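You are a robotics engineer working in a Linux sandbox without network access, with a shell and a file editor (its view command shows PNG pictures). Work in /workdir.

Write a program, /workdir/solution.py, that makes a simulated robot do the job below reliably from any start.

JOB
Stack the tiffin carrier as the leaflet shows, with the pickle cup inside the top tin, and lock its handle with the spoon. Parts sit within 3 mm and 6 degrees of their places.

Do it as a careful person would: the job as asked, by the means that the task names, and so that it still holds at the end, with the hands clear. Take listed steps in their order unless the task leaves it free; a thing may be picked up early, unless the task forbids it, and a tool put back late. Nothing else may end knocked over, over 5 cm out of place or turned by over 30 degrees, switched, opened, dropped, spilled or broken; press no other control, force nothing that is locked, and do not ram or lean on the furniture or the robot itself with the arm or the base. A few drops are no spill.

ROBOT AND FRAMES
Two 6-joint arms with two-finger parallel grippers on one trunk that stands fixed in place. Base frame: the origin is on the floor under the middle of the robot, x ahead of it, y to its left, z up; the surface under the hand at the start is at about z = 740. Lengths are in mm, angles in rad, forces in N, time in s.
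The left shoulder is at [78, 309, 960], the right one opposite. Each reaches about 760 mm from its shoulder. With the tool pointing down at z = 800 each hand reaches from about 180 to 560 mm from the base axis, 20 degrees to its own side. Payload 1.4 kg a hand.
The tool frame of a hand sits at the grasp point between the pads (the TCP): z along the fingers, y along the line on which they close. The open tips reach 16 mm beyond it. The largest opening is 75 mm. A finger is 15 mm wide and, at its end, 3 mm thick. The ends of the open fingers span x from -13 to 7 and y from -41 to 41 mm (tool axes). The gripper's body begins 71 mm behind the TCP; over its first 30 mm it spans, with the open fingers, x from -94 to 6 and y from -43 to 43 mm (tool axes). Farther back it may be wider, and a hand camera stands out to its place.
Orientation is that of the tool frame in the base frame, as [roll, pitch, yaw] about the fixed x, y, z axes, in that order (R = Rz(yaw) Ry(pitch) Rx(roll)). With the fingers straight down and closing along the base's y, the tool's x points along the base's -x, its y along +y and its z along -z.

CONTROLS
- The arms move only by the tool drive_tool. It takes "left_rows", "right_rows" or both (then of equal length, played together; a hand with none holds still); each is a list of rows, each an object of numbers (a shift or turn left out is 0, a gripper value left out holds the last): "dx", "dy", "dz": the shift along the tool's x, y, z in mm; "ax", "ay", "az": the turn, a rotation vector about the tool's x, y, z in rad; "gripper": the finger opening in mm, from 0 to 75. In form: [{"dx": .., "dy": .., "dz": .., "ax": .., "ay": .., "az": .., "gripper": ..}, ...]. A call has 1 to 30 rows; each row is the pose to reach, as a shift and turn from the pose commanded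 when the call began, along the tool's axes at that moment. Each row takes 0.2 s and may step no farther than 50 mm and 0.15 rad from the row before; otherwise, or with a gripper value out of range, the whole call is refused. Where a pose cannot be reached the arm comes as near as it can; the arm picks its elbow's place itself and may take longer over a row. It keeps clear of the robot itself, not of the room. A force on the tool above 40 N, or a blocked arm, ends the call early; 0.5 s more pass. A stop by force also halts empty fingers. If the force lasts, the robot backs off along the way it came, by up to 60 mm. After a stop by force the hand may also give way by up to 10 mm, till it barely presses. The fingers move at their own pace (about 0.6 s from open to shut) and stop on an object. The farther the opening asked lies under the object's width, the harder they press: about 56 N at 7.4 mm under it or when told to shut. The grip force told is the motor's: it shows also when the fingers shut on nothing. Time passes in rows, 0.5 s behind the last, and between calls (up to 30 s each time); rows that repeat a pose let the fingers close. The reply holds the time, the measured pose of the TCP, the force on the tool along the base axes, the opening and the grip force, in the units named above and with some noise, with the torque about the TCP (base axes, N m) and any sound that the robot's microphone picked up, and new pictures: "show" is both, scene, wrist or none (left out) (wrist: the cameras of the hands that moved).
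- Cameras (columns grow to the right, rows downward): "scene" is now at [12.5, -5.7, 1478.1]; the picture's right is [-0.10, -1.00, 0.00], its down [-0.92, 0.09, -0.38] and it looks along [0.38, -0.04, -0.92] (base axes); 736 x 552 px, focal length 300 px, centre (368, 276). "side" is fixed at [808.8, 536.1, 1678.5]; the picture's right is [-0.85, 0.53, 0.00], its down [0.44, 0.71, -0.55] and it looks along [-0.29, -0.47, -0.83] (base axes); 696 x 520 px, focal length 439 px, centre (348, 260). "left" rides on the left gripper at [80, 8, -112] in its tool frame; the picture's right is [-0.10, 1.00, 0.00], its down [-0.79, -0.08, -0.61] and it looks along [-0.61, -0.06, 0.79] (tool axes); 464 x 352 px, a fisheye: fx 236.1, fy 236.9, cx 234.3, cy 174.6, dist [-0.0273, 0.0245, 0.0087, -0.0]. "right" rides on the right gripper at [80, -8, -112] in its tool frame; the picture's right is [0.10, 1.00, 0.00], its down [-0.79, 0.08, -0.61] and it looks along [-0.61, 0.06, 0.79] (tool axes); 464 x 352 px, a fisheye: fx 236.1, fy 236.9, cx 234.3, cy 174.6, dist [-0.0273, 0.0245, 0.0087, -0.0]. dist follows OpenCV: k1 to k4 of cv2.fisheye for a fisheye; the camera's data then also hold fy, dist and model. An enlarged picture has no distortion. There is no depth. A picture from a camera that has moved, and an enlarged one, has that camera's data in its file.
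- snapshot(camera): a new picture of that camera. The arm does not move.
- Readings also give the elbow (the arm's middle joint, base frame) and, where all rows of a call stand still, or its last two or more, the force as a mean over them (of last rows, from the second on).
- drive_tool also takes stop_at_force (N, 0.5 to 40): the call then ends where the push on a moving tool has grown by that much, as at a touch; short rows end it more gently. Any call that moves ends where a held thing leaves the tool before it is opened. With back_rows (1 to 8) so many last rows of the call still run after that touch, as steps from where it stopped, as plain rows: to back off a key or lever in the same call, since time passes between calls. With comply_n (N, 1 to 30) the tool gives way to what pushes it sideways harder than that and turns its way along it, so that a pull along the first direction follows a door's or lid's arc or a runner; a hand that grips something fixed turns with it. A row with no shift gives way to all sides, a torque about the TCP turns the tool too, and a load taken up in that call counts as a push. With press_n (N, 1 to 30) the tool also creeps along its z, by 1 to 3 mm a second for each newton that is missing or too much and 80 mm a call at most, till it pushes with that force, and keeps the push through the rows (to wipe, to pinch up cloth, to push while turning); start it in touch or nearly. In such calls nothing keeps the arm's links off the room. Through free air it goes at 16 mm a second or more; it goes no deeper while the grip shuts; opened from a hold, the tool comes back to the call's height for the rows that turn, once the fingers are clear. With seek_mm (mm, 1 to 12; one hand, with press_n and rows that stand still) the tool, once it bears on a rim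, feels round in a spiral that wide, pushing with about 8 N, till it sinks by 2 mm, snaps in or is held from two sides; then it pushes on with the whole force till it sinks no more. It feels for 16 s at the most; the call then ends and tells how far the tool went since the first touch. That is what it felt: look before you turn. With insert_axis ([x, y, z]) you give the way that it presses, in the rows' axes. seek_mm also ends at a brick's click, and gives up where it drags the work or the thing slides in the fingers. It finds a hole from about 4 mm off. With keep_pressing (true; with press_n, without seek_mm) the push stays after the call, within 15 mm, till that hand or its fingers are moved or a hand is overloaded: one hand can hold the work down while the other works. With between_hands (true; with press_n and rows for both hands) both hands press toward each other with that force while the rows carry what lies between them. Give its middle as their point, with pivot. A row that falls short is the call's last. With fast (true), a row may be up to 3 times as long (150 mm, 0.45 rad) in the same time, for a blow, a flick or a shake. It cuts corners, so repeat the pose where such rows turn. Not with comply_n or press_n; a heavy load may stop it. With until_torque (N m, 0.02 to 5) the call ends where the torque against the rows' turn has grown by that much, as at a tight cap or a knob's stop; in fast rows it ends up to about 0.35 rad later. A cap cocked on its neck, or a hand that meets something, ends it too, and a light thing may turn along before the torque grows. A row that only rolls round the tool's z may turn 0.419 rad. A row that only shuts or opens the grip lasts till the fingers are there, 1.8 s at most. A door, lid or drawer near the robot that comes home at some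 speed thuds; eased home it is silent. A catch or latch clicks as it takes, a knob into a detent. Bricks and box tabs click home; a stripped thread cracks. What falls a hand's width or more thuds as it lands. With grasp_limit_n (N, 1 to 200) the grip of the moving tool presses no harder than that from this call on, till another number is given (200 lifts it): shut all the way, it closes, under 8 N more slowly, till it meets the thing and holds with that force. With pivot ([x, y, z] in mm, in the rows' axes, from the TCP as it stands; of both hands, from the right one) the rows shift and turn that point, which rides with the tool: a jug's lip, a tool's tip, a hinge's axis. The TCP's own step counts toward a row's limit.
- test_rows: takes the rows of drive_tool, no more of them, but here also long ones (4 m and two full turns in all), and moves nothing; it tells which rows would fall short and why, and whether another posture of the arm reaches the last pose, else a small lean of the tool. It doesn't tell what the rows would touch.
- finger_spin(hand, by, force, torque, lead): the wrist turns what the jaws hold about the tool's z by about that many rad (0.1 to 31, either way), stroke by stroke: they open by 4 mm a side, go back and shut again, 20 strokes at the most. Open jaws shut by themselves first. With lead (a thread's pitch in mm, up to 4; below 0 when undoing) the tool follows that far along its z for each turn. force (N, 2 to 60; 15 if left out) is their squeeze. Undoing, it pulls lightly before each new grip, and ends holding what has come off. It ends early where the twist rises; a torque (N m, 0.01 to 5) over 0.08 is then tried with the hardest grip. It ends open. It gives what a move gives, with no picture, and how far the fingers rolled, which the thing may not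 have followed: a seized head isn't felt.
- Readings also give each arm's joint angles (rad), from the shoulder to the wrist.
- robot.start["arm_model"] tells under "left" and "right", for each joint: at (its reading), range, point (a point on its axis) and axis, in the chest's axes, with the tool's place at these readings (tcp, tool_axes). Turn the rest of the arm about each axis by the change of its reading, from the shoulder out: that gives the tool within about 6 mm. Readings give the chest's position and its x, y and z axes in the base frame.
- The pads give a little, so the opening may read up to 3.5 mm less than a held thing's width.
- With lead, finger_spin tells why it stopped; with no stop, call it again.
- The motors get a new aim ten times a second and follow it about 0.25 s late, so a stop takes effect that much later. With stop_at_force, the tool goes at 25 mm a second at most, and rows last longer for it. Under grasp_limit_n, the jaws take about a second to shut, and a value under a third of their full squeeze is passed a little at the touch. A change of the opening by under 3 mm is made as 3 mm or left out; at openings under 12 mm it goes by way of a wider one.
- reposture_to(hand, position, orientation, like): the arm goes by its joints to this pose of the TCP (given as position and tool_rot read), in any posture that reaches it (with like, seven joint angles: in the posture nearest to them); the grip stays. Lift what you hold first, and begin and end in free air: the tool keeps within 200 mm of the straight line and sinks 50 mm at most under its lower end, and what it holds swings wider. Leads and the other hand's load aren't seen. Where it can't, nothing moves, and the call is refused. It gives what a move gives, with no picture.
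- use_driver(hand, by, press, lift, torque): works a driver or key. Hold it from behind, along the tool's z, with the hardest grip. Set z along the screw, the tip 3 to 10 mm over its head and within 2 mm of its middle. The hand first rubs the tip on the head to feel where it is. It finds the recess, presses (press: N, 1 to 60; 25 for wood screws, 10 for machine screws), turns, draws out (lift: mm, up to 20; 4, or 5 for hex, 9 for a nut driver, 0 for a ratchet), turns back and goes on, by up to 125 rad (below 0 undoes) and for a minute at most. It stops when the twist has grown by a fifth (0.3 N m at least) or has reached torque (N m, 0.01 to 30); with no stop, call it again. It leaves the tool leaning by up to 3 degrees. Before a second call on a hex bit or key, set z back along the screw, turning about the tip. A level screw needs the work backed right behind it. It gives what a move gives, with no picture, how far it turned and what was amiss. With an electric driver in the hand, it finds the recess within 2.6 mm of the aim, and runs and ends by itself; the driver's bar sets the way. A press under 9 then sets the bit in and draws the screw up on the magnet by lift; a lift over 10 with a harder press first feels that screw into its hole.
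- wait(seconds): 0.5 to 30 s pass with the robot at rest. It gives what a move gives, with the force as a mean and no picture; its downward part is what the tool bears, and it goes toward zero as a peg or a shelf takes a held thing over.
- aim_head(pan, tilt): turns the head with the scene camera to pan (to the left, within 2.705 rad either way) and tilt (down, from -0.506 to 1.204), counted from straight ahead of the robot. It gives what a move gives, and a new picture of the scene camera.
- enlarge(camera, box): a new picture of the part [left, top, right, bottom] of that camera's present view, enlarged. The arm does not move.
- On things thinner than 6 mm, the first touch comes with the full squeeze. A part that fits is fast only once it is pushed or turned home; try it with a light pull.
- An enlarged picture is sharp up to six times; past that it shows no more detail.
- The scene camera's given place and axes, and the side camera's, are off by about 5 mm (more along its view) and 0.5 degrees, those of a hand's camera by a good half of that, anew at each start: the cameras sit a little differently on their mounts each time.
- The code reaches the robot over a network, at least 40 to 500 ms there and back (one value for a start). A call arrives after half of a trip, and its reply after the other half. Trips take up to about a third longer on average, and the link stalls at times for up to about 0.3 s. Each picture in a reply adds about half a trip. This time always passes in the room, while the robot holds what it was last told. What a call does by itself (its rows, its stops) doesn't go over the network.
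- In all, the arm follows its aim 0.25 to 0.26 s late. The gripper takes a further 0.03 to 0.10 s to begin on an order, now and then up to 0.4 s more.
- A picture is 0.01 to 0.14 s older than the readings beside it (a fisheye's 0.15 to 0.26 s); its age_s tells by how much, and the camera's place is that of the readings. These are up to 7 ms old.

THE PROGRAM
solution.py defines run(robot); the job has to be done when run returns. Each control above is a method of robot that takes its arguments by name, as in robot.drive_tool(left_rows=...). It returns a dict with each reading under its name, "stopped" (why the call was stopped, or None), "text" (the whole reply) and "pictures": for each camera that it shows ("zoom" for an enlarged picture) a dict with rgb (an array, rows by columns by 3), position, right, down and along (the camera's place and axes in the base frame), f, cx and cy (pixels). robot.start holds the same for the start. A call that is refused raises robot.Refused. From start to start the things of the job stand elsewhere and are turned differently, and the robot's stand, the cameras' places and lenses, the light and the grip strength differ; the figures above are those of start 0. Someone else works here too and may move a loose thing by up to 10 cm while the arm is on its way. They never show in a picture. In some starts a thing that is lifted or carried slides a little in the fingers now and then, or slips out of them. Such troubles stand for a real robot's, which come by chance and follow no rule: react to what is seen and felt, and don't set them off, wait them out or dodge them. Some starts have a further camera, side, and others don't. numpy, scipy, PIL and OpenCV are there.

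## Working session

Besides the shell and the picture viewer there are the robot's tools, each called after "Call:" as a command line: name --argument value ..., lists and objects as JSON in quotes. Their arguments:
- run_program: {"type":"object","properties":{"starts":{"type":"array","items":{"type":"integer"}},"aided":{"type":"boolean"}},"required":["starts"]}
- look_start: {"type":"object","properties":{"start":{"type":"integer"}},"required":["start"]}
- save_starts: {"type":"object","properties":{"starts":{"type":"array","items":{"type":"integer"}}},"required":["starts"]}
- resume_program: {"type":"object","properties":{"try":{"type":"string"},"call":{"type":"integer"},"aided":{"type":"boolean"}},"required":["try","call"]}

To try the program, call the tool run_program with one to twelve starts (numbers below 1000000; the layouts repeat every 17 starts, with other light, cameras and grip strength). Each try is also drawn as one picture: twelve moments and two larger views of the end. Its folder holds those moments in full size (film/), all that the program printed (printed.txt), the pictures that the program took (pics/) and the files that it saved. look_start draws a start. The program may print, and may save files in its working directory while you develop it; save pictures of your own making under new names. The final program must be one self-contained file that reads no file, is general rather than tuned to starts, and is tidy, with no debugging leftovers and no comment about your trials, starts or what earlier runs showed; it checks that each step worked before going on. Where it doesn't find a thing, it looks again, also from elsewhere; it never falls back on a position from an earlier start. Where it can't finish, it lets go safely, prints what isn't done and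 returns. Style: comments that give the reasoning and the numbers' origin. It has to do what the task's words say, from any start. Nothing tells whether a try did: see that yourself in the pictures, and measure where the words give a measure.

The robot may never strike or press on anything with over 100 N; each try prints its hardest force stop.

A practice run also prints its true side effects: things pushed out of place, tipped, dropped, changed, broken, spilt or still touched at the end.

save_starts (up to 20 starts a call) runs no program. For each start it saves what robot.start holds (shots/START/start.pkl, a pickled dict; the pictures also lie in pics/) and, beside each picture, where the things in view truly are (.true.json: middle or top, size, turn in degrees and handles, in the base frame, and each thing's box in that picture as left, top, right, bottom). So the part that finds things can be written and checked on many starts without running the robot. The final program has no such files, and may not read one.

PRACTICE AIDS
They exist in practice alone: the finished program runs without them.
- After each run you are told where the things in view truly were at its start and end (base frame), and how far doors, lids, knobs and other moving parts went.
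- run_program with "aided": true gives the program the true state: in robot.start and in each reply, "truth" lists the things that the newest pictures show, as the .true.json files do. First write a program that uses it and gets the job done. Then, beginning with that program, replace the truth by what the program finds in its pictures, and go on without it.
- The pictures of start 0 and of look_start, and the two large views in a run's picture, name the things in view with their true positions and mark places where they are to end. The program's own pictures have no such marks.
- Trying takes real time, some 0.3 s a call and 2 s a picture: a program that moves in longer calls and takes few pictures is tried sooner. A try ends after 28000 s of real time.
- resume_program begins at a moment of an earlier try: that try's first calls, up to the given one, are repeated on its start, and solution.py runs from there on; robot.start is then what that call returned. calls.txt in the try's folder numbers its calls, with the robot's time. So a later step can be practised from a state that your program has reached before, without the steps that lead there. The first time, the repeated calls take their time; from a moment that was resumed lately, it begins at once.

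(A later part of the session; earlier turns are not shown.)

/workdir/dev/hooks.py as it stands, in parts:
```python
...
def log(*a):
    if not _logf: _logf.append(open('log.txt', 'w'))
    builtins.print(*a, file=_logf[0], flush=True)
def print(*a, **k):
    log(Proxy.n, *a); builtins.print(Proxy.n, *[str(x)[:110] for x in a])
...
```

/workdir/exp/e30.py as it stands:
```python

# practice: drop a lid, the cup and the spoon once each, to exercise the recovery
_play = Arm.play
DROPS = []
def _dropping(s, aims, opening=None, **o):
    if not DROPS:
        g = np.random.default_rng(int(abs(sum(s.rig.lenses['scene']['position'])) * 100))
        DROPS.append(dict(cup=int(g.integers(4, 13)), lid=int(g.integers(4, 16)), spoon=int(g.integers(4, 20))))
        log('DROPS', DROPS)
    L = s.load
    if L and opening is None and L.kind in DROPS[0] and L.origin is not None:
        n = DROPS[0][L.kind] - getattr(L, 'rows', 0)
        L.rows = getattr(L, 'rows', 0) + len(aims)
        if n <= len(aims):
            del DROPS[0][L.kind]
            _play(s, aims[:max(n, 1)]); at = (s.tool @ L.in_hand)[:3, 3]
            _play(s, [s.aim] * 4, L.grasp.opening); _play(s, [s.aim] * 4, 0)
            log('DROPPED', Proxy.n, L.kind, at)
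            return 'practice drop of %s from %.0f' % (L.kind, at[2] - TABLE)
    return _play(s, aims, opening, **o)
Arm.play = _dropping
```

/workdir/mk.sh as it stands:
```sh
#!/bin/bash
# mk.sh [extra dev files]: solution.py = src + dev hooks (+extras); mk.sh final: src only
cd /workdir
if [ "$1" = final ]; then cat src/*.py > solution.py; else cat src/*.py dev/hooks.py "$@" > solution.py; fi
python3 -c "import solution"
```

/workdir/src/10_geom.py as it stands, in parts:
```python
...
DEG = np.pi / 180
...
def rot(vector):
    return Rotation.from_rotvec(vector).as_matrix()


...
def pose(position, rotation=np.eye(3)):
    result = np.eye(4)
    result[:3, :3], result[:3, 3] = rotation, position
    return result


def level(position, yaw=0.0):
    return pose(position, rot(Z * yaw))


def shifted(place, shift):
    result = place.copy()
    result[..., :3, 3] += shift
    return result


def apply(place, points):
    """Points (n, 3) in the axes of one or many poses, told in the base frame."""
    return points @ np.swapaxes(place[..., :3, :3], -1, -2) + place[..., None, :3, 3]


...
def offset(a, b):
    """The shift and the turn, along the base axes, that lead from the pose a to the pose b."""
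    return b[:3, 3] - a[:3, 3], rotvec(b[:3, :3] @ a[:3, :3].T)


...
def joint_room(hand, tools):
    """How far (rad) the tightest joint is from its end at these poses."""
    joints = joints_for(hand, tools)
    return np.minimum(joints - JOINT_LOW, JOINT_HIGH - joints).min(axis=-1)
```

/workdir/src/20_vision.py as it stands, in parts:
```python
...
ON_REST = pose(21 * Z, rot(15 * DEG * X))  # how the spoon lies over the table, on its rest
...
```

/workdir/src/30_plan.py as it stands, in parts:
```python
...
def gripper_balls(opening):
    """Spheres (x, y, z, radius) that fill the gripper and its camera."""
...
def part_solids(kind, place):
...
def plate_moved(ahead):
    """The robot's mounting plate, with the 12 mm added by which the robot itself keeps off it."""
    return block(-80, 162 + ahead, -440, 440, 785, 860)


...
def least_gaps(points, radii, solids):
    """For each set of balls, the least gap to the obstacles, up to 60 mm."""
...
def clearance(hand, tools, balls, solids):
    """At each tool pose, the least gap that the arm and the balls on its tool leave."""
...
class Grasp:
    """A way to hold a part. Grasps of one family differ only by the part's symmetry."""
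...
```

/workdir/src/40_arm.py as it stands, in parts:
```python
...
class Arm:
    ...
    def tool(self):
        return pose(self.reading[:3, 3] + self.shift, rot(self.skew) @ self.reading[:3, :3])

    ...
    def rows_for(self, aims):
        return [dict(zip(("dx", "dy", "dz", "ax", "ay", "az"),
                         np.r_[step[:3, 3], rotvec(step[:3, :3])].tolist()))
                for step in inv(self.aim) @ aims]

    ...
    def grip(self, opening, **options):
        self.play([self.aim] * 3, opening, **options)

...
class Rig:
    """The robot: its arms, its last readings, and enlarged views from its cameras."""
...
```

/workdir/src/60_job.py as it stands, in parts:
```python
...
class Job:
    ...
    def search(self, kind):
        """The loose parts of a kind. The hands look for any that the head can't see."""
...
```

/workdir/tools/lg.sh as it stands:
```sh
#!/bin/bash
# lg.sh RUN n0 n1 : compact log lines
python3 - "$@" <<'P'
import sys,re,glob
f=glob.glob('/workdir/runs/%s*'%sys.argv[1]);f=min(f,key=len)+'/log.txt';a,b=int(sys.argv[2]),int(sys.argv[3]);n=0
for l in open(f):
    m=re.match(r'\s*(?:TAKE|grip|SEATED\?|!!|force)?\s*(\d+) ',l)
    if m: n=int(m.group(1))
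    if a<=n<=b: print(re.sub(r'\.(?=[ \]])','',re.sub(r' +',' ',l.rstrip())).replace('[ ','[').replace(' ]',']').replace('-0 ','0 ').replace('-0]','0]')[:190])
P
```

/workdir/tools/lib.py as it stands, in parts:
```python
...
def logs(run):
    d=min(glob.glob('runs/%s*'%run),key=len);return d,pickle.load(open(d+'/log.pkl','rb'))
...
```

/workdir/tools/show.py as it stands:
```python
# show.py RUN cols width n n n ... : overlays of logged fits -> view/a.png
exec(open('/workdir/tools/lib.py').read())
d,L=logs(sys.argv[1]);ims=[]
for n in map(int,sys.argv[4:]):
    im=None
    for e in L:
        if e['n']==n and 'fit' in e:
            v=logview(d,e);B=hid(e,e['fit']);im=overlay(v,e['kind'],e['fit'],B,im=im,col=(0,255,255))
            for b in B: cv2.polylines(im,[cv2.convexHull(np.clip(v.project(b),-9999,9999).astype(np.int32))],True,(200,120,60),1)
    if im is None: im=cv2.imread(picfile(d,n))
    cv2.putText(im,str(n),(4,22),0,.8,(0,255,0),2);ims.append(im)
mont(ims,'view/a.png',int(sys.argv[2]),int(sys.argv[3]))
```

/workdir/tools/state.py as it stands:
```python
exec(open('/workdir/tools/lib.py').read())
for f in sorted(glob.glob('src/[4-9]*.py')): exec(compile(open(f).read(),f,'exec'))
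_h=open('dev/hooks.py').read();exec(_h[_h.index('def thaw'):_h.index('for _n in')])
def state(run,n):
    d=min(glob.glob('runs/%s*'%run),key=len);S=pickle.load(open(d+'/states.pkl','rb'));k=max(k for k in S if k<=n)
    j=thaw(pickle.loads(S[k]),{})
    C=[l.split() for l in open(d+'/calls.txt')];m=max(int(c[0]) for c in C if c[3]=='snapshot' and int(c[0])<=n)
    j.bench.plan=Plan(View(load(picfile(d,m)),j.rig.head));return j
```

```bash
cd /workdir
tools/lg.sh 041_start76 566 601 | grep -v spoon_in_posts | cut -c1-330; tools/lg.sh 041_start78 484 497 | grep -v spoon_in_posts | cut -c1-200
```

```text
 569 examine frame 0.80/0.59 [353.4 1.1 740.5] t0.2 y-96 d[-0.3 0 0.1] r[0 0 -0.1] F[1 -1 2] T 345 0 740 y-95 t0
 570 examine handle 0.79/0.79 [351.9 0.1 890.5] t2.5 y-96 d[-2 -1.2 2] r[0.2 2.3 -0.1] F[1 -1 2] T 344 -1 888 y-95 t0
SEATED? 570 7 handle [-2 -1.2 2] [0.2 2.3 -0.1]
 -> True
 572 examine spoon 0.28/0.28 [790.9 -388.6 744.5] t1.0 y-88 d[0 -0.6 0] r[0 0 1.7] F[1 -1 2] T 181 210 761 y-90 t15
 573 examine spoon 0.12/0.12 [511.2 -532.8 744.5] t1.0 y-177 d[2.5 -0.6 0] r[0 0 0.2] F[1 -1 2] T 181 210 761 y-90 t15
 574 examine spoon 0.30/0.30 [628.1 863.8 744.5] t1.0 y-179 d[-21.6 -18.1 0] r[0 0 -1.7] F[1 -1 2] T 181 210 761 y-90 t15
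 575 examine spoon 0.15/0.15 [754.3 250.8 744.5] t1.0 y179 d[-2.8 0.7 0] r[0 0 -0.9] F[1 -1 2] T 181 210 761 y-90 t15
 577 sight_part handle 0.88/0.57 [342.6 8.4 893.1] t1.1 y-94 d[-10.4 8.4 4.5] r[1 0.6 1.9] F[0 0 0] T 344 -1 888 y-95 t0
 579 examine spoon 0.68/0.68 [198.2 210.1 760.3] t20.3 y-91 d[0.2 -1.9 -0.7] r[-0.5 -5.2 -0.7] F[0 0 0] T 181 210 761 y-90 t15
TAKE 580 t=884 spoon right [198.2 209.6 761] -> [347.2 -67.4 899.2] lean 30 cost 3.5 [-15 -45 -52.5]
 grip 581 15 -> 15.6 shift [0.4 -0.2 -0.2] skew [-0.1 0 -0.1] sag [0.1 -0.4 0 2 1.5 0.3] F [1.1 0.2 0.5]
 583 sight_part spoon 0.90/0.63 [175.1 224.5 771.2] t16.2 y-91 d[-23.1 14.9 10.2] r[3.7 -0.8 -0.2] F[-3 -6 0] T 181 210 761 y-90 t15
 586 sight_part spoon 0.83/0.83 [196 211.2 763.7] t15.1 y-89 d[-2.2 1.6 2.7] r[-1 -0.1 1.3] F[1 1 1] T 181 210 761 y-90 t15
 589 sight_part spoon 0.84/0.84 [199.2 209.4 760.9] t15.0 y-91 d[1 -0.2 -0.1] r[0.1 0 0] F[1 0 0] T 181 210 761 y-90 t15
 591 sight_part spoon 0.84/0.84 [196.6 210 761.2] t14.9 y-91 d[-1.6 0.5 0.2] r[0.1 0.1 -0.1] F[1 0 0] T 181 210 761 y-90 t15
 !! 593 None ["right hand out of reach, approached as far as the arm can: row 1 (row 1: the arm would meet the robot's body; short by 3.0 mm and 0.0 rad)"]
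593 Trying again: the right arm was stopped: out of reach
 !! 594 None ["right hand out of reach, approached as far as the arm can: row 3 (row 3: the arm would meet the robot's body; short by 8.0 mm and 0.0 rad)"]
594 Trying again: the right arm was stopped: out of reach
 !! 595 None ["right hand out of reach, approached as far as the arm can: row 2 (row 2: the arm would meet the robot's body; short by 11.0 mm and 0.0 rad)"]
595 Trying again: the right arm was stopped: out of reach
 !! 596 None ["right hand out of reach, approached as far as the arm can: row 2 (row 2: the arm would meet the robot's body; short by 10.0 mm and 0.0 rad)"]
596 Trying again: the right arm was stopped: out of reach
 !! 597 None ["right hand out of reach, approached as far as the arm can: row 2 (row 2: the arm would meet the robot's body; short by 7.0 mm and 0.0 rad)"]
597 Trying again: the right arm was stopped: out of reach
 !! 598 None ["right hand out of reach, approached as far as the arm can: row 2 (row 2: the arm would meet the robot's body; short by 6.0 mm and 0.0 rad)"]
598 Trying again: the right arm was stopped: out of reach
 !! 599 None ["right hand out of reach, approached as far as the arm can: row 2 (row 2: the arm would meet the robot's body; short by 6.0 mm and 0.0 rad)"]
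 !! 600 None ["right hand out of reach, approached as far as the arm can: row 2 (row 2: the arm would meet the robot's body; short by 7.0 mm and 0.0 rad)"]
 !! 601 None ["right hand out of reach, approached as far as the arm can: row 2 (row 2: the arm would meet the robot's body; short by 31.0 mm and 0.0 rad)"]
601 Not done, as the right arm was stopped: out of reach Still to go on: spoon.
 485 examine frame 0.84/0.56 [361.5 -0.6 740.3] t0.1 y-91 d[0 0.1 0.1] r[0 0 -0.2] F[1 0 0] T 364 -3 740 y-91 t0
 486 examine handle 0.87/0.87 [360.5 -0.9 890.5] t2.2 y-91 d[-1.2 -0.4 2.1] r[0.1 2.1 0.1] F[1 0 0] T 364 -4 889 y-91 t0
SEATED? 486 7 handle [-1.2 -0.4 2.1] [0.1 2.1 0.1]
 -> True
TAKE 487 t=801 spoon right [191.3 -49.5 761] -> [360.1 -69.5 899] lean 30 cost 3.2 [-22.5 -30]
 grip 488 15 -> 15.0 shift [0 0 0] skew [0 0 0] sag [-0.3 -1.3 -2.2 -0.8 -1.3 -0.4] F [1.1 -0.8 0.4]
 490 sight_part spoon 0.67/0.67 [190.6 -53.3 756] t21.7 y-76 d[-0.7 -3.9 -5] r[1.6 -6.5 -0.4] F[-1 -1 1] T 194 -52 761 y-75 t15
491 Trying again: the robot's plate is in the way
 494 examine frame 0.84/0.56 [361.4 -0.6 740.4] t0.1 y-91 d[0 0 0.1] r[0 0 0] F[0 2 -2] T 364 -3 740 y-91 t0
 497 examine spoon 0.79/0.55 [191.2 -50.8 761] t15.0 y-75 d[-0.8 1.2 0] r[0 0 -0.4] F[0 2 -2] T 194 -52 761 y-75 t15
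497 Trying again: the spoon isn't in view and in reach
```

```bash
cd /workdir && cat > tools/t_sgap.py <<'E'
exec(open('/workdir/tools/state.py').read())
run,n=sys.argv[1],int(sys.argv[2]);j=state(run,n);b=j.bench;d,L=logs(run)
e=[e for e in L if e['n']==n and e['who']=='sight_part'][0];s=[e for e in L if e['n']==n and e['who']=='seen'][0]
sh,sk=offset(s['reading'],s['tool']);print('shift',sh,'skew',sk/DEG)
P=e['guess'];st=[x for p in[b.frame]+b.stack for x in part_solids(p.kind,p.place)];B=gripper_balls(15)
for lean in(0,10,20,30,40):
    o=[]
    for roll in(-15,-22.5,-30,-37.5,-45,-52.5,-60):
        g=Grasp('spoon',0,X*18,4.5,np.pi,lean*DEG,0,-roll*DEG);T=P@g.tool@g.way_in
        R=np.array([pose(t[:3,3]-sh,rot(-sk)@t[:3,:3]) for t in T])
        pl=lambda T:least_gaps(apply(T,B[:,:3]),B[:,3],[plate_moved(0)]).min()
        o.append('%d: p%3.0f r%3.0f s%3.0f j%.1f'%(roll,pl(T),pl(R),clearance('right',T,B+[0,0,0,0],st).min(),joint_room('right',T).min()))
    print(lean,' | '.join(o))
E
python3 tools/t_sgap.py 041_start78 490; python3 tools/t_sgap.py 041_start76 583;  python3 tools/t_sgap.py 041_start76 591; python3 tools/show.py 041_start78 2 600 486 490; cp view/a.png view/b.png;  python3 tools/show.py 041_start76 3 500 579 583 591; sed -n '590,601p' runs/041_start76/calls.txt | cut -c1-200
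```

```text
shift [8.6 5.9 2.1] skew [-1.6  6.5  0.4]
0 -15: p-22 r-32 s 42 j0.8 | -22: p-17 r-24 s 40 j0.7 | -30: p -5 r-22 s 23 j0.6 | -37: p  7 r-11 s -2 j0.5 | -45: p 18 r  1 s-24 j0.3 | -52: p 26 r 11 s-42 j0.2 | -60: p 28 r 20 s-44 j-0.0
10 -15: p-15 r-31 s 42 j0.7 | -22: p -6 r-21 s 41 j0.8 | -30: p  5 r-11 s 14 j0.7 | -37: p 17 r -1 s-15 j0.6 | -45: p 27 r 11 s-37 j0.4 | -52: p 28 r 20 s-49 j0.3 | -60: p 29 r 23 s-47 j0.1
20 -15: p-11 r-25 s 42 j0.6 | -22: p  1 r-17 s 36 j0.7 | -30: p 12 r -5 s  9 j0.8 | -37: p 24 r  7 s-19 j0.7 | -45: p 27 r 19 s-28 j0.5 | -52: p 28 r 22 s-46 j0.4 | -60: p 29 r 23 s-43 j0.2
30 -15: p -7 r-21 s 43 j0.5 | -22: p  5 r-13 s 41 j0.6 | -30: p 18 r -0 s 22 j0.7 | -37: p 26 r 12 s -5 j0.8 | -45: p 28 r 20 s-34 j0.6 | -52: p 28 r 22 s-41 j0.4 | -60: p 29 r 24 s-40 j0.3
40 -15: p -3 r-20 s 43 j0.4 | -22: p 10 r -9 s 42 j0.5 | -30: p 23 r  4 s 22 j0.6 | -37: p 26 r 17 s -4 j0.7 | -45: p 28 r 20 s-22 j0.7 | -52: p 29 r 22 s-27 j0.5 | -60: p 30 r 24 s-15 j0.3
shift [ 23.9 -11.5  -7.3] skew [-3.7  0.8  0.2]
0 -15: p -8 r-22 s 42 j-0.2 | -22: p  4 r-13 s 40 j-0.2 | -30: p 16 r -8 s 39 j-0.2 | -37: p 29 r  4 s 38 j-0.2 | -45: p 30 r  6 s 37 j-0.2 | -52: p 31 r  6 s 22 j-0.2 | -60: p 31 r  7 s  6 j-0.3
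10 -15: p -8 r-22 s 42 j0.4 | -22: p  4 r-13 s 41 j0.2 | -30: p 16 r -8 s 40 j-0.2 | -37: p 29 r  4 s 39 j-0.2 | -45: p 30 r  6 s 26 j-0.2 | -52: p 31 r  7 s 10 j-0.2 | -60: p 31 r  8 s -1 j-0.2
20 -15: p -8 r-22 s 42 j0.8 | -22: p  3 r-16 s 41 j0.7 | -30: p 15 r-10 s 40 j0.6 | -37: p 28 r  3 s 32 j0.5 | -45: p 30 r  6 s 15 j0.3 | -52: p 31 r  7 s  1 j-0.2 | -60: p 31 r  8 s-11 j-0.2
30 -15: p -9 r-26 s 43 j1.1 | -22: p  2 r-22 s 41 j1.0 | -30: p 14 r-11 s 40 j1.0 | -37: p 25 r  0 s 33 j0.9 | -45: p 30 r  6 s 19 j0.8 | -52: p 31 r  7 s  5 j0.6 | -60: p 31 r  8 s -6 j0.4
40 -15: p -9 r-34 s 43 j1.2 | -22: p  1 r-24 s 42 j1.2 | -30: p 12 r-13 s 40 j1.1 | -37: p 22 r -3 s 39 j0.9 | -45: p 30 r  5 s 21 j0.8 | -52: p 31 r  7 s -4 j0.7 | -60: p 31 r  7 s-19 j0.6
shift [ 26.1 -14.2 -10.6] skew [-2.8  0.7 -1.1]
0 -15: p -8 r-25 s 42 j-0.2 | -22: p  4 r-16 s 40 j-0.2 | -30: p 16 r -7 s 39 j-0.2 | -37: p 29 r  2 s 38 j-0.2 | -45: p 30 r  2 s 37 j-0.2 | -52: p 31 r  3 s 22 j-0.2 | -60: p 31 r  4 s  6 j-0.3
10 -15: p -8 r-25 s 42 j0.4 | -22: p  4 r-15 s 41 j0.2 | -30: p 16 r -7 s 40 j-0.2 | -37: p 29 r  1 s 39 j-0.2 | -45: p 30 r  2 s 26 j-0.2 | -52: p 31 r  3 s 10 j-0.2 | -60: p 31 r  4 s -1 j-0.2
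20 -15: p -8 r-24 s 42 j0.8 | -22: p  3 r-15 s 41 j0.7 | -30: p 15 r-10 s 40 j0.6 | -37: p 28 r  1 s 32 j0.5 | -45: p 30 r  2 s 15 j0.3 | -52: p 31 r  3 s  1 j-0.2 | -60: p 31 r  4 s-11 j-0.2
30 -15: p -9 r-24 s 43 j1.1 | -22: p  2 r-19 s 41 j1.0 | -30: p 14 r-13 s 40 j1.0 | -37: p 25 r -1 s 33 j0.9 | -45: p 30 r  2 s 19 j0.8 | -52: p 31 r  3 s  5 j0.6 | -60: p 31 r  4 s -6 j0.4
40 -15: p -9 r-31 s 43 j1.2 | -22: p  1 r-25 s 42 j1.2 | -30: p 12 r-14 s 40 j1.1 | -37: p 22 r -4 s 39 j0.9 | -45: p 30 r  3 s 21 j0.8 | -52: p 31 r  3 s -4 j0.7 | -60: p 31 r  4 s-19 j0.6
590 902.2 s drive_tool
591 902.2 s enlarge
592 904.8 s drive_tool
593 905.6 s drive_tool
594 906.8 s drive_tool
595 907.8 s drive_tool
596 908.8 s drive_tool
597 909.7 s drive_tool
598 910.7 s drive_tool
599 911.7 s drive_tool
600 912.7 s drive_tool
601 913.9 s drive_tool
```

View /workdir/view/b.png

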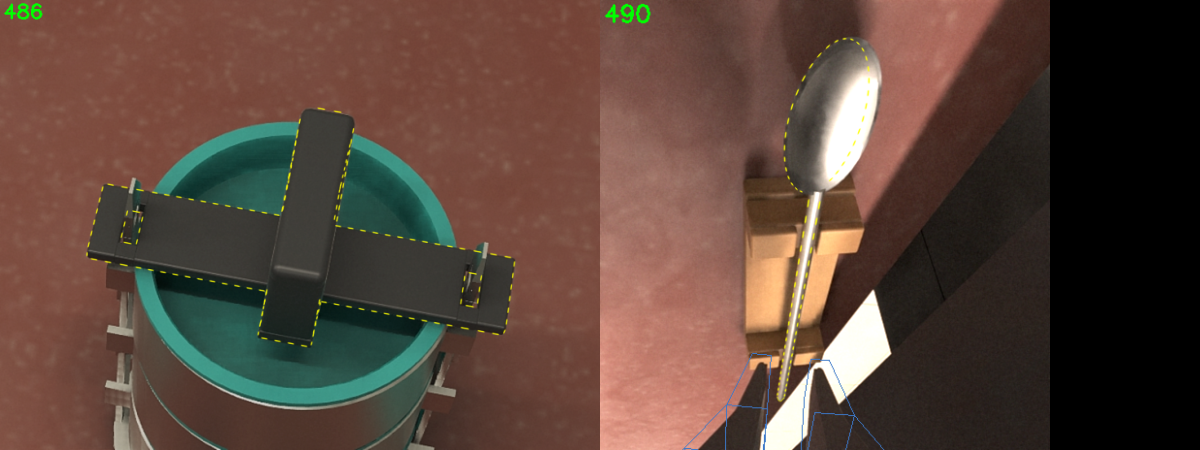

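```bash
cd /workdir && cat > exp/e31.py <<'E'

def _run(robot):
    rig = Rig(robot); arm = rig.arms['right']; out = []
    for opening in (15, 4):
        arm.grip(opening); arm.grip(opening)
        for (y, yaw), z, roll, lean in itertools.product(((210, -90), (-50, -75), (40, -113)), (750, 761, 772, 790, 830), (-22.5, -30, -37.5, -45, -60), (10, 30)):
            if opening == 4 and (yaw != -90 or lean == 10): continue
            g = Grasp('spoon', 0, X * 18, 4.5, np.pi, lean * DEG, 0, -roll * DEG)
            T = np.array([level((x, y, z - 21), yaw * DEG) @ ON_REST @ g.tool for x in (250, 130)])
            if joint_room('right', T).min() < 0.02: continue
            t = robot.test_rows(right_rows=arm.rows_for(np.array([shifted(T[0], Z * 100), *T])))['text']
            m = re.search(r"row 3: the arm would meet.*?short by ([\d.]+)", t)
            if not m: log(opening, y, z, roll, lean, t[:200]); continue
            S = shifted(T[1], X * float(m[1])); B = gripper_balls(opening)
            out.append((opening, y, yaw, z, roll, lean, 130 + float(m[1]), S))
            log(*out[-1][:-1], '%.1f' % least_gaps(apply(S[None], B[:, :3]), B[:, 3], [plate_moved(0)])[0])
    pickle.dump(out, open('plate.pkl', 'wb'))
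E
./mk.sh exp/e31.py
```

```text
(no output)
```

Call:
run_program --starts '[76]' --aided true

```text
start 76: the program ran to its end; ended at 15 s after 146 calls; force stops 0; side effects: none; picture: runs/042_start76/film.png
truly, at the start (base frame, mm): tiffin frame middle [434.0, 162.0, 829.0], turned 177.0 degrees; tiffin tin middle [532.0, 370.0, 764.0], turned -74.0 degrees; tin lid middle [354.0, 348.0, 750.0], turned 49.0 degrees; tiffin tin middle [540.0, -25.0, 764.0], turned 90.0 degrees; tin lid middle [305.0, 3.0, 750.0], turned -83.0 degrees; tiffin tin middle [513.0, 593.0, 764.0], turned 115.0 degrees; tin lid middle [466.0, -208.0, 750.0], turned 125.0 degrees; pickle cup middle [342.0, 532.0, 752.0], turned -148.0 degrees; carrying handle middle [285.0, 165.0, 763.0], turned -116.0 degrees; locking spoon middle [181.0, 210.0, 761.0], turned -90.0 degrees; spoon rest middle [181.0, 215.0, 752.0], turned -90.0 degrees
truly, at the end (base frame, mm): tiffin frame middle [434.0, 162.0, 829.0], turned 177.0 degrees; tiffin tin middle [532.0, 370.0, 764.0], turned -74.0 degrees; tin lid middle [354.0, 348.0, 750.0], turned 49.0 degrees; tiffin tin middle [540.0, -25.0, 764.0], turned 90.0 degrees; tin lid middle [305.0, 3.0, 750.0], turned -83.0 degrees; tiffin tin middle [513.0, 593.0, 764.0], turned 115.0 degrees; tin lid middle [466.0, -208.0, 750.0], turned 125.0 degrees; pickle cup middle [342.0, 532.0, 752.0], turned -148.0 degrees; carrying handle middle [285.0, 165.0, 763.0], turned -116.0 degrees; locking spoon middle [181.0, 210.0, 761.0], turned -90.0 degrees; spoon rest middle [181.0, 215.0, 752.0], turned -90.0 degrees
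 cpu 1
```

```bash
cd /workdir; python3 - <<'E'
import collections
D=collections.defaultdict(list)
for l in open('runs/042_start76/log.txt'):
    w=l.split()
    if len(w)==8: D[(w[0],w[1],w[2],w[5],w[3])].append('%s: x%.0f g%s'%(w[4],float(w[6]),w[7]))
    else: print(l[:150].strip())
for k in sorted(D): print(*k,' | '.join(D[k]))
E
```

```text
grip 4 15 -> 15.4 shift [0. 0. 0.] skew [0. 0. 0.] sag [0. 0. 0. 0. 0. 0.] F [-0.5  0.2  0.5]
grip 5 15 -> 15.4 shift [0. 0. 0.] skew [0. 0. 0.] sag [0. 0. 0. 0. 0. 0.] F [ 0.5 -0.1  0.9]
15 210 830 -45 30 right hand would fall short: row 1, 3 (row 1: the arm can't take that pose from this posture; short by 6.0 mm and 0.035 rad; no clea
15 -50 750 -60 10 right hand would fall short: row 1, 2, 3 (row 1: joint 4 at its end (1 is at the shoulder); short by 17.0 mm and 0.279 rad; no clear
15 -50 761 -60 10 right hand would fall short: row 1, 2, 3 (row 1: joint 4 at its end (1 is at the shoulder); short by 20.0 mm and 0.384 rad; no clear
15 -50 772 -60 10 right hand would fall short: row 1, 2, 3 (row 1: joint 4 at its end (1 is at the shoulder); short by 21.0 mm and 0.436 rad; no clear
15 -50 790 -60 10 right hand would fall short: row 1, 2, 3 (row 1: joint 4 at its end (1 is at the shoulder); short by 21.0 mm and 0.541 rad; no clear
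15 -50 790 -60 30 right hand would fall short: row 1, 3 (row 1: joint 4 at its end (1 is at the shoulder); short by 4.0 mm and 0.105 rad; no clear pos
15 -50 830 -45 10 right hand would fall short: row 1, 3 (row 1: joint 4 at its end (1 is at the shoulder); short by 7.0 mm and 0.279 rad; no clear pos
15 -50 830 -60 30 right hand would fall short: row 1, 2, 3 (row 1: joint 4 at its end (1 is at the shoulder); short by 8.0 mm and 0.314 rad; no clear
grip 125 4 -> 4.8 shift [0. 0. 0.] skew [0. 0. 0.] sag [0. 0. 0. 0. 0. 0.] F [ 0.   0.  -0.5]
grip 126 4 -> 4.8 shift [0. 0. 0.] skew [0. 0. 0.] sag [0. 0. 0. 0. 0. 0.] F [0.2 0.6 0.5]
4 210 830 -45 30 right hand would fall short: row 1, 3 (row 1: the arm can't take that pose from this posture; short by 6.0 mm and 0.035 rad; no clear
15 -50 -75 10 750 -22.5: x205 g1.5 | -30: x192 g2.2 | -37.5: x178 g1.9 | -45: x168 g3.1
15 -50 -75 10 761 -22.5: x199 g-1.3 | -30: x189 g2.3 | -37.5: x178 g2.8 | -45: x168 g3.1
15 -50 -75 10 772 -22.5: x199 g2.8 | -30: x188 g2.3 | -37.5: x176 g0.8 | -45: x166 g-0.9
15 -50 -75 10 790 -22.5: x189 g-2.0 | -30: x180 g-2.2 | -37.5: x173 g-0.4 | -45: x170 g0.9
15 -50 -75 10 830 -22.5: x175 g0.8 | -30: x171 g0.5 | -37.5: x171 g1.3
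15 -50 -75 30 750 -22.5: x189 g1.6 | -30: x175 g1.7 | -37.5: x163 g1.4 | -45: x157 g0.1 | -60: x145 g-1.8
15 -50 -75 30 761 -22.5: x185 g-0.9 | -30: x174 g0.9 | -37.5: x164 g0.2 | -45: x160 g-0.5 | -60: x152 g-2.1
15 -50 -75 30 772 -22.5: x183 g0.4 | -30: x173 g1.2 | -37.5: x166 g-0.4 | -45: x164 g-0.5 | -60: x159 g-2.0
15 -50 -75 30 790 -22.5: x179 g1.3 | -30: x170 g0.4 | -37.5: x170 g1.3 | -45: x169 g1.1
15 -50 -75 30 830 -22.5: x171 g0.7 | -30: x170 g0.4 | -37.5: x170 g1.3 | -45: x169 g1.1
15 210 -90 30 750 -22.5: x191 g-3.9 | -30: x181 g-2.6 | -37.5: x172 g-0.0 | -45: x166 g2.0
15 210 -90 30 761 -22.5: x191 g-3.9 | -30: x181 g-2.6 | -37.5: x172 g-0.0 | -45: x167 g1.6
15 210 -90 30 772 -22.5: x191 g-3.9 | -30: x181 g-2.6 | -37.5: x172 g-0.0 | -45: x168 g-0.8
15 210 -90 30 790 -22.5: x189 g2.1 | -30: x181 g2.9 | -37.5: x175 g1.3 | -45: x175 g1.8
15 210 -90 30 830 -22.5: x177 g0.2 | -30: x175 g0.9 | -37.5: x176 g2.3
15 40 -113 10 750 -22.5: x205 g-15.2 | -30: x194 g-14.8 | -37.5: x185 g-11.5 | -45: x179 g-4.6 | -60: x167 g2.4
15 40 -113 10 761 -22.5: x201 g-6.1 | -30: x194 g-6.9 | -37.5: x185 g-7.7 | -45: x179 g-4.3 | -60: x171 g2.7
15 40 -113 10 772 -22.5: x201 g-2.0 | -30: x194 g2.6 | -37.5: x185 g0.6 | -45: x180 g1.0 | -60: x175 g-0.7
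15 40 -113 10 790 -22.5: x201 g6.2 | -30: x193 g6.8 | -37.5: x185 g3.2 | -45: x185 g3.6 | -60: x185 g4.8
15 40 -113 10 830 -22.5: x189 g4.2 | -30: x186 g4.0 | -37.5: x186 g4.2 | -45: x187 g5.6 | -60: x187 g6.8
15 40 -113 30 750 -22.5: x225 g-16.8 | -30: x216 g-17.0 | -37.5: x210 g-14.5 | -45: x201 g-15.4 | -60: x190 g-12.2
15 40 -113 30 761 -22.5: x225 g-16.8 | -30: x216 g-17.0 | -37.5: x210 g-14.5 | -45: x201 g-15.4 | -60: x190 g-12.2
15 40 -113 30 772 -22.5: x225 g-16.8 | -30: x216 g-17.0 | -37.5: x210 g-14.5 | -45: x203 g-13.4 | -60: x190 g-12.2
15 40 -113 30 790 -22.5: x224 g-16.7 | -30: x216 g-16.7 | -37.5: x210 g-14.5 | -45: x202 g-14.4 | -60: x190 g-12.2
15 40 -113 30 830 -22.5: x194 g4.5 | -30: x191 g5.6 | -37.5: x187 g5.7 | -45: x185 g4.8 | -60: x185 g-0.8
4 210 -90 30 750 -22.5: x191 g-3.9 | -30: x180 g-3.6 | -37.5: x168 g-4.0 | -45: x161 g0.4
4 210 -90 30 761 -22.5: x191 g-3.9 | -30: x180 g-3.6 | -37.5: x168 g-4.0 | -45: x162 g1.4
4 210 -90 30 772 -22.5: x191 g-3.9 | -30: x180 g-3.6 | -37.5: x168 g-4.0 | -45: x163 g-0.2
4 210 -90 30 790 -22.5: x183 g1.5 | -30: x176 g3.2 | -37.5: x168 g-0.6 | -45: x168 g-0.5
4 210 -90 30 830 -22.5: x172 g0.4 | -30: x169 g0.3 | -37.5: x170 g1.4
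```

```bash
cd /workdir; tools/lg.sh 041_start72 0 78 | grep -v 'examine *\(spoon\|tin\|lid\)' | cut -c1-170
```

```text
 5 measure_mount fingers 1.00/1.00 [301.4 394.5 965.7] t179.2 y-180 d[-0.8 2 -0.6] r[0 0 0] F[0 0 0]
DROPS [{'cup': 10, 'lid': 13, 'spoon': 6}]
 7 measure_mount fingers 0.99/0.99 [331.2 -293.8 1008.1] t179.6 y-180 d[-2.2 0.8 -0.3] r[0 0 0] F[2 1 0]
 10 examine frame 0.94/0.94 [410.2 -30 738.7] t0.3 y89 d[-0.8 1 -1.3] r[-0.3 0 89.4] F[2 -2 1] T 403 -30 740 y-91 t0
 18 examine handle 0.80/0.80 [280.1 -59.3 739.6] t0.3 y94 d[1.1 -1.3 -0.4] r[-0.1 0.2 -0.9] F[2 -2 1] T 274 -59 740 y-86 t0
 19 examine cup 1.00/1.00 [523 279.3 737.3] t0.2 y0 d[1 1.3 -2.7] r[-0.1 -0.1 0] F[2 -2 1] T 516 279 740 y-77 t0
TAKE 22 t=8 handle right [278 -57 740] -> [540 -364 740] lean 0 cost 1.8 across
 grip 23 38 -> 38.0 shift [0 0 0] skew [0 0 0] sag [0 0 0 0 0 0] F [0.2 -1.1 -0.6]
 25 sight_part handle 0.82/0.82 [270.1 -44.9 742.3] t4.7 y93 d[-7.9 12.1 2.3] r[2.9 3.7 -0.6] F[-2 -3 0] T 274 -59 740 y-86 t0
 29 sight_part handle 0.79/0.77 [276.4 -58.2 740.1] t2.5 y94 d[-1.6 -1.2 0.1] r[-0.2 2.5 -0.3] F[-3 -2 0] T 274 -59 740 y-86 t0
 31 sight_part handle 0.80/0.77 [278 -56.9 739.7] t5.7 y94 d[0.1 0.1 -0.3] r[0.6 -5.7 0.1] F[0 0 0] T 274 -59 740 y-86 t0
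 33 sight_part handle 0.76/0.73 [278.3 -55.3 741.1] t5.9 y94 d[0.3 1.7 1.1] r[-0.3 5.9 0.3] F[2 3 -1] T 274 -59 740 y-86 t0
 35 sight_part handle 0.79/0.79 [278.6 -59.2 738.1] t6.2 y94 d[0.6 -2.2 -1.9] r[0.3 -6.2 -0.4] F[-4 -3 1] T 274 -59 740 y-86 t0
 37 sight_part handle 0.73/0.71 [277.9 -54.4 740.7] t6.2 y95 d[-0.1 2.6 0.7] r[-0.2 6.2 0.5] F[2 1 -1] T 274 -59 740 y-86 t0
37 Trying again: the fingers don't get round the handle
 40 examine frame 0.93/0.73 [407.6 -27.6 739.9] t0.1 y-91 d[-0.1 0 -0.1] r[0 0.1 0] F[2 0 -1] T 403 -30 740 y-91 t0
 44 examine handle 0.83/0.83 [278.2 -57.2 740] t0.0 y94 d[-0.8 0.8 0] r[0 0 -0.9] F[2 0 -1] T 274 -59 740 y-86 t0
TAKE 44 t=61 handle right [278.2 -57.2 740] -> [540 -364 740] lean 10 cost 2.5 across
 46 sight_part handle 0.79/0.79 [270.1 -43.9 743.3] t3.5 y94 d[-8.1 13.4 3.2] r[3.5 0.6 -0.4] F[-1 -3 0] T 274 -59 740 y-86 t0
 49 sight_part handle 0.79/0.79 [278.6 -57.4 740.4] t0.2 y94 d[0.4 -0.2 0.4] r[0.1 -0.2 -0.1] F[0 0 2] T 274 -59 740 y-86 t0
 51 sight_part handle 0.79/0.76 [276.9 -56.7 740] t0.1 y94 d[-1.3 0.5 0] r[0 -0.1 0.1] F[0 0 1] T 274 -59 740 y-86 t0
 grip 52 0 -> 17.0 shift [8.3 -7.6 -2.9] skew [-3.6 -0.3 0.5] sag [-0.2 -0.5 -0.2 -0.1 0.3 0.4] F [-0.3 0.6 1.2]
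 54 sight_load handle 0.70/0.52 [278.3 -58.7 768.2] t7.1 y94 d[1.3 0.1 -0.1] r[0 6.6 0.2] F[0 0 -2] T 273 -61 768 y-86 t0
 in hand off [-0.5 0 0.5] [-0.5 6.6 -0.2]
 56 sight_load handle 0.83/0.63 [537.9 -362.5 787.6] t4.5 y120 d[-0.7 -0.3 0.1] r[2.2 -4.1 -0.1] F[-8 1 0] T 532 -361 785 y-60 t4
 in hand off [0.2 0.1 0.2] [-0.3 1.9 -0.1]
 57 watch handle 0.74/0.59 [537.3 -357.6 786.3] t4.2 y121 d[-0.7 4.8 -1.3] r[0.3 0.5 0.6] F[-8 1 0] T 532 -361 785 y-60 t4
 59 watch handle 0.65/0.51 [540 -363.9 755.7] t0.2 y120 d[0.2 -1.6 0.1] r[0 0 -0.1] F[-4 1 0] T 536 -366 755 y-60 t0
 grip 61 38 -> 38.0 shift [0 2.9 -1.1] skew [0.3 0.5 0.5] sag [-0.1 -0.2 -0.1 -0.1 0.1 0.2] F [0 -0.3 1.7]
 65 examine frame 0.93/0.74 [407.6 -27.6 739.8] t0.1 y-91 d[0 0 -0.1] r[0 0 0] F[1 -1 0] T 403 -30 740 y-91 t0
TAKE 68 t=109 frame right [407.6 -27.6 739.8] -> [350 0 740] lean 20 cost 0.2 90
 grip 69 24 -> 24.0 shift [0 0 0] skew [0 0 0] sag [0 -0.1 0 0 0.1 0.1] F [1.2 -1.5 0.1]
 71 sight_part frame 0.86/0.69 [451.7 -53.3 747.6] t3.4 y-92 d[44.1 -25.7 7.8] r[3.3 -1.2 -1.3] F[-2 -2 0] T 448 -73 740 y-91 t0
71 Trying again: the frame isn't where it was
 73 examine frame 0.12/0.10 [388.3 -42.2 739.8] t0.1 y-109 d[-19.3 -14.6 0] r[0 0 -18.1] F[1 -1 1] T 448 -73 740 y-91 t0
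 75 examine frame 0.94/0.74 [452.8 -70.8 740] t0.0 y89 d[-0.2 -0.8 0] r[0 0 88.6] F[1 -1 1] T 448 -73 740 y-91 t0
TAKE 78 t=124 frame right [452.8 -70.8 740] -> [350 0 740] lean 30 cost 0.5 90
```

```bash
cd /workdir && tools/lg.sh 041_start72 108 200 | grep -v 'examine *\(spoon\|lid\)' | grep -v 'sight_part\|watch *frame' | cut -c1-150; tools/lg.sh 041_start72 240 292 | grep -v 'examine *\(spoon\|lid\)' | grep -v 'sight_part\|watch *frame' | cut -c1-150
```

```text
TAKE 108 t=175 tin left [426.2 418.8 740] -> [349.7 -0.6 744.9] lean 20 cost 2.4 [1.7 -1]
 grip 109 22 -> 22.2 shift [0 0 0] skew [0 0 0] sag [0 0 0 0 0 0] F [0.2 0.5 0.8]
 grip 120 0 -> 2.6 shift [3.1 -5.9 -1.9] skew [-0.5 3 1.2] sag [-0.9 -1.9 1.2 -3.1 1.2 -2.1] F [-0.4 -0.6 -0.3]
 122 sight_load tin 0.97/0.69 [422.7 414.6 767.3] t0.6 y85 d[0.6 -1.4 1.1] r[0.4 -1.4 -1.5] F[0 0 -3] T 418 414 767 y-94 t1
 in hand off [-0.8 -0.4 -1.8] [1.8 -0.3 0.9]
 125 sight_load tin 0.94/0.68 [348.5 3.1 938.6] t4.1 y-89 d[-0.7 2.9 -0.8] r[3.3 0.4 -0.3] F[4 -3 1] T 352 12 935 y93 t9
 in hand off [2.3 -0.5 -2] [1.7 3 1.3]
 126 watch tin 0.80/0.71 [354.6 17.8 934.1] t8.7 y-87 d[6.1 14.6 -4.5] r[3.9 2.8 2] F[4 -3 1] T 352 12 935 y93 t9
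 131 watch tin 0.92/0.81 [348.9 -0.6 920.3] t0.3 y-89 d[-1 -0.4 -0.7] r[0.2 0.1 0] F[-1 1 -1] T 345 -3 920 y91 t1
 133 watch tin 0.92/0.81 [351 -0.8 921.8] t0.0 y-89 d[0.5 0.2 -0.7] r[0 0.1 0] F[5 -4 1] T 347 -3 922 y92 t1
 136 watch tin 0.92/0.81 [349.6 -1 922.8] t0.1 y-89 d[-0.8 -0.8 0.1] r[0 -0.1 -0.1] F[-1 2 -2] T 346 -3 923 y91 t1
 138 watch tin 0.93/0.81 [350 -0.9 901.8] t0.2 y-89 d[0 0.2 0.3] r[-0.1 0 0] F[0 -2 1] T 346 -3 902 y91 t1
 141 watch tin 0.93/0.81 [350.5 -0.1 863.2] t0.3 y-89 d[0.5 1.1 -0.1] r[0.1 -0.1 0.1] F[1 -1 -1] T 347 -2 863 y92 t0
 143 watch tin 0.89/0.77 [350.7 -0.6 815.5] t0.3 y-88 d[0.1 0.6 0.7] r[0 0.1 -0.1] F[0 1 0] T 347 -3 816 y92 t1
 146 watch tin 0.55/0.48 [348.5 -1.2 755.3] t3.5 y-89 d[-2.6 -0.5 0.3] r[-1.1 3.4 -0.5] F[-2 2 0] T 347 -3 755 y92 t1
 149 watch tin 0.58/0.49 [350.3 0.1 752.5] t1.1 y-88 d[-0.1 0.5 -0.1] r[-0.5 0.8 -0.2] F[0 0 -2] T 348 -2 752 y93 t4
 grip 151 22 -> 22.4 shift [7.8 14.9 -10.7] skew [2.7 7.2 1] sag [-0.8 -6 -8.5 0 -5 0.9] F [-0.5 0.5 2.2]
 155 examine frame 0.91/0.72 [352.1 -0.3 739.9] t0.1 y-88 d[0.3 0 -0.1] r[0 0 0.2] F[2 2 1] T 348 -3 740 y-88 t0
 156 examine tin 0.70/0.70 [355.2 0.1 738.1] t2.8 y-88 d[3.1 0.4 -6.8] r[2.1 1.7 -0.2] F[2 2 1] T 349 -3 745 y92 t0
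SEATED? 156 0 tin [3.1 0.4 -6.8] [2.1 1.7 -0.2]
 -> False
TAKE 156 t=268 tin left [355.2 0.1 738.1] -> [352.1 -0.3 744.9] lean 40 cost 3.1 [1.4 -1]
 grip 172 0 -> 3.0 shift [10.9 13.3 -16.9] skew [6.2 4.4 3.6] sag [-0.1 2 -3.8 -2.1 -0.6 2.9] F [-0.6 0.9 -0.4]
 174 sight_load tin 0.83/0.63 [355.4 1.1 940] t2.6 y-91 d[-0.9 0.5 -0.5] r[-0.5 0.2 -3.1] F[-3 1 -3] T 352 -1 947 y89 t0
 in hand off [0.9 -0.9 1] [2 -0.4 2.4]
 176 sight_load tin 0.82/0.62 [352.9 1.5 937.7] t0.9 y-88 d[-0.4 -0.3 -0.1] r[0 0 -0.1] F[4 -3 0] T 349 0 942 y93 t1
 in hand off [0.7 -1.3 1.3] [2.1 -0.5 2.5]
 177 watch tin 0.86/0.78 [353.2 2.6 942.5] t0.5 y-86 d[0.3 1.2 4.8] r[-1 -1 1.5] F[4 -3 0] T 349 0 942 y93 t1
 182 watch tin 0.87/0.78 [352.5 1.1 922] t0.3 y-87 d[0.8 1 0.1] r[0.1 -0.1 0.2] F[3 -1 0] T 348 -1 922 y92 t0
 184 watch tin 0.92/0.82 [352 0.2 922] t0.1 y-89 d[-0.1 -0.1 -0.2] r[0 0.1 -0.9] F[4 -1 0] T 348 -2 922 y91 t0
 189 watch tin 0.87/0.78 [352.2 -7.7 910.3] t2.6 y-88 d[-0.7 -1.4 1.8] r[-0.5 0.7 0.8] F[-3 1 2] T 348 -9 911 y91 t3
189 Trying again: the tin doesn't line up with its place
 grip 197 22 -> 21.6 shift [10.9 13.3 -16.9] skew [6.2 4.4 3.6] sag [-2.1 -0.7 -9.6 2.4 -18 3.7] F [-1.7 2.3 2.1]
 241 examine frame 0.91/0.71 [345.4 2.7 740] t0.1 y-98 d[0 0 0] r[0 0 0] F[1 -1 1] T 341 0 740 y-98 t0
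 242 examine tin 0.72/0.72 [348.9 4.2 737] t2.7 y-98 d[3.5 1.4 -8] r[2.1 1.6 0] F[1 -1 1] T 342 1 745 y83 t0
 243 examine tin 0.49/0.49 [335 2.8 761.2] t5.5 y-99 d[-10.4 0 -5.9] r[-3.6 4.1 -1.7] F[1 -1 1] T 342 1 745 y83 t0
 245 examine tin 0.15/0.15 [732.8 -580.4 740] t0.0 y84 d[21.8 8.6 0] r[0 0 84] F[1 -1 1] T 464 -195 740 y39 t0
 246 examine tin 0.12/0.12 [361.6 -735.1 740] t0.0 y25 d[25.6 -17.1 0] r[0 0 24.9] F[1 -1 1] T 464 -195 740 y39 t0
TAKE 246 t=436 tin right [467.7 -192.6 740] -> [345.4 2.7 745] lean 20 cost 1.7 [1.4 1]
 grip 259 0 -> 2.4 shift [1.1 1.2 -2.5] skew [-2.5 2.6 -0.6] sag [-0.1 -3.7 -1.4 -1.2 3.5 -0.6] F [-1.9 0 -0.1]
 261 sight_load tin 0.96/0.69 [465 -193.1 766.4] t1.6 y39 d[-1.1 -0.3 1.7] r[1.2 0.9 0.8] F[1 0 -3] T 462 -197 765 y39 t2
 in hand off [0.6 0.3 -1.4] [-1.7 0.3 -0.2]
 263 sight_load tin 0.97/0.69 [345.2 1.9 940.7] t0.7 y83 d[-0.1 0 0.1] r[0 0.1 0] F[4 3 1] T 347 -7 936 y82 t5
 in hand off [0.6 0.4 -1.5] [-1.8 0.3 -0.2]
 264 watch tin 0.88/0.79 [351.1 -6.6 936] t4.6 y82 d[5.9 -8.5 -4.7] r[-4 0.5 -0.9] F[4 3 1] T 347 -7 936 y82 t5
 269 watch tin 0.88/0.78 [345.9 2.8 921.5] t0.2 y83 d[-0.1 0.3 -0.9] r[0.1 0 1.1] F[0 1 0] T 342 1 922 y83 t0
 271 watch tin 0.86/0.77 [344.6 1.9 898] t0.5 y82 d[-0.4 0.2 -0.5] r[-0.1 0.1 -0.9] F[5 3 -1] T 341 0 898 y82 t1
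 273 watch tin 0.85/0.74 [345.8 2.5 864.9] t0.2 y82 d[0.2 -0.3 0.8] r[-0.1 -0.1 -0.1] F[0 0 0] T 342 0 865 y82 t0
 275 watch tin 0.82/0.71 [344.7 1.9 813.5] t0.4 y82 d[-0.4 -0.1 0.1] r[0.1 0.1 0.2] F[-2 -1 0] T 341 0 814 y82 t0
 force 276 [-1.3 -2.4 17.4] [389.1, -12.6, 833.9]
 force 277 [-1.8 -2 16] [389.2, -12.2, 834.4]
 force 278 [-6.1 -5.5 19.7] [389.7, -11.9, 833.2]
 force 279 [-4.3 -4.7 21.1] [389.8, -11.5, 833.2]
 280 watch tin 0.83/0.70 [348.4 3.2 788.2] t0.3 y82 d[1.5 -2.2 2.6] r[-1.3 0.9 0] F[-4 -5 21] T 344 1 789 y83 t0
280 Trying again: the tin doesn't line up with its place
 grip 288 22 -> 22.4 shift [1.1 1.2 -2.5] skew [-2.5 2.6 -0.6] sag [-0.4 -5.9 -0.7 -4.2 5.8 0.9] F [-0.8 0.1 1.5]
 292 examine frame 0.94/0.73 [347.2 -3.3 740.1] t0.1 y-100 d[-0.2 -7.1 0.1] r[0 0 -2] F[0 -1 1] T 343 -6 740 y-100 t0
```

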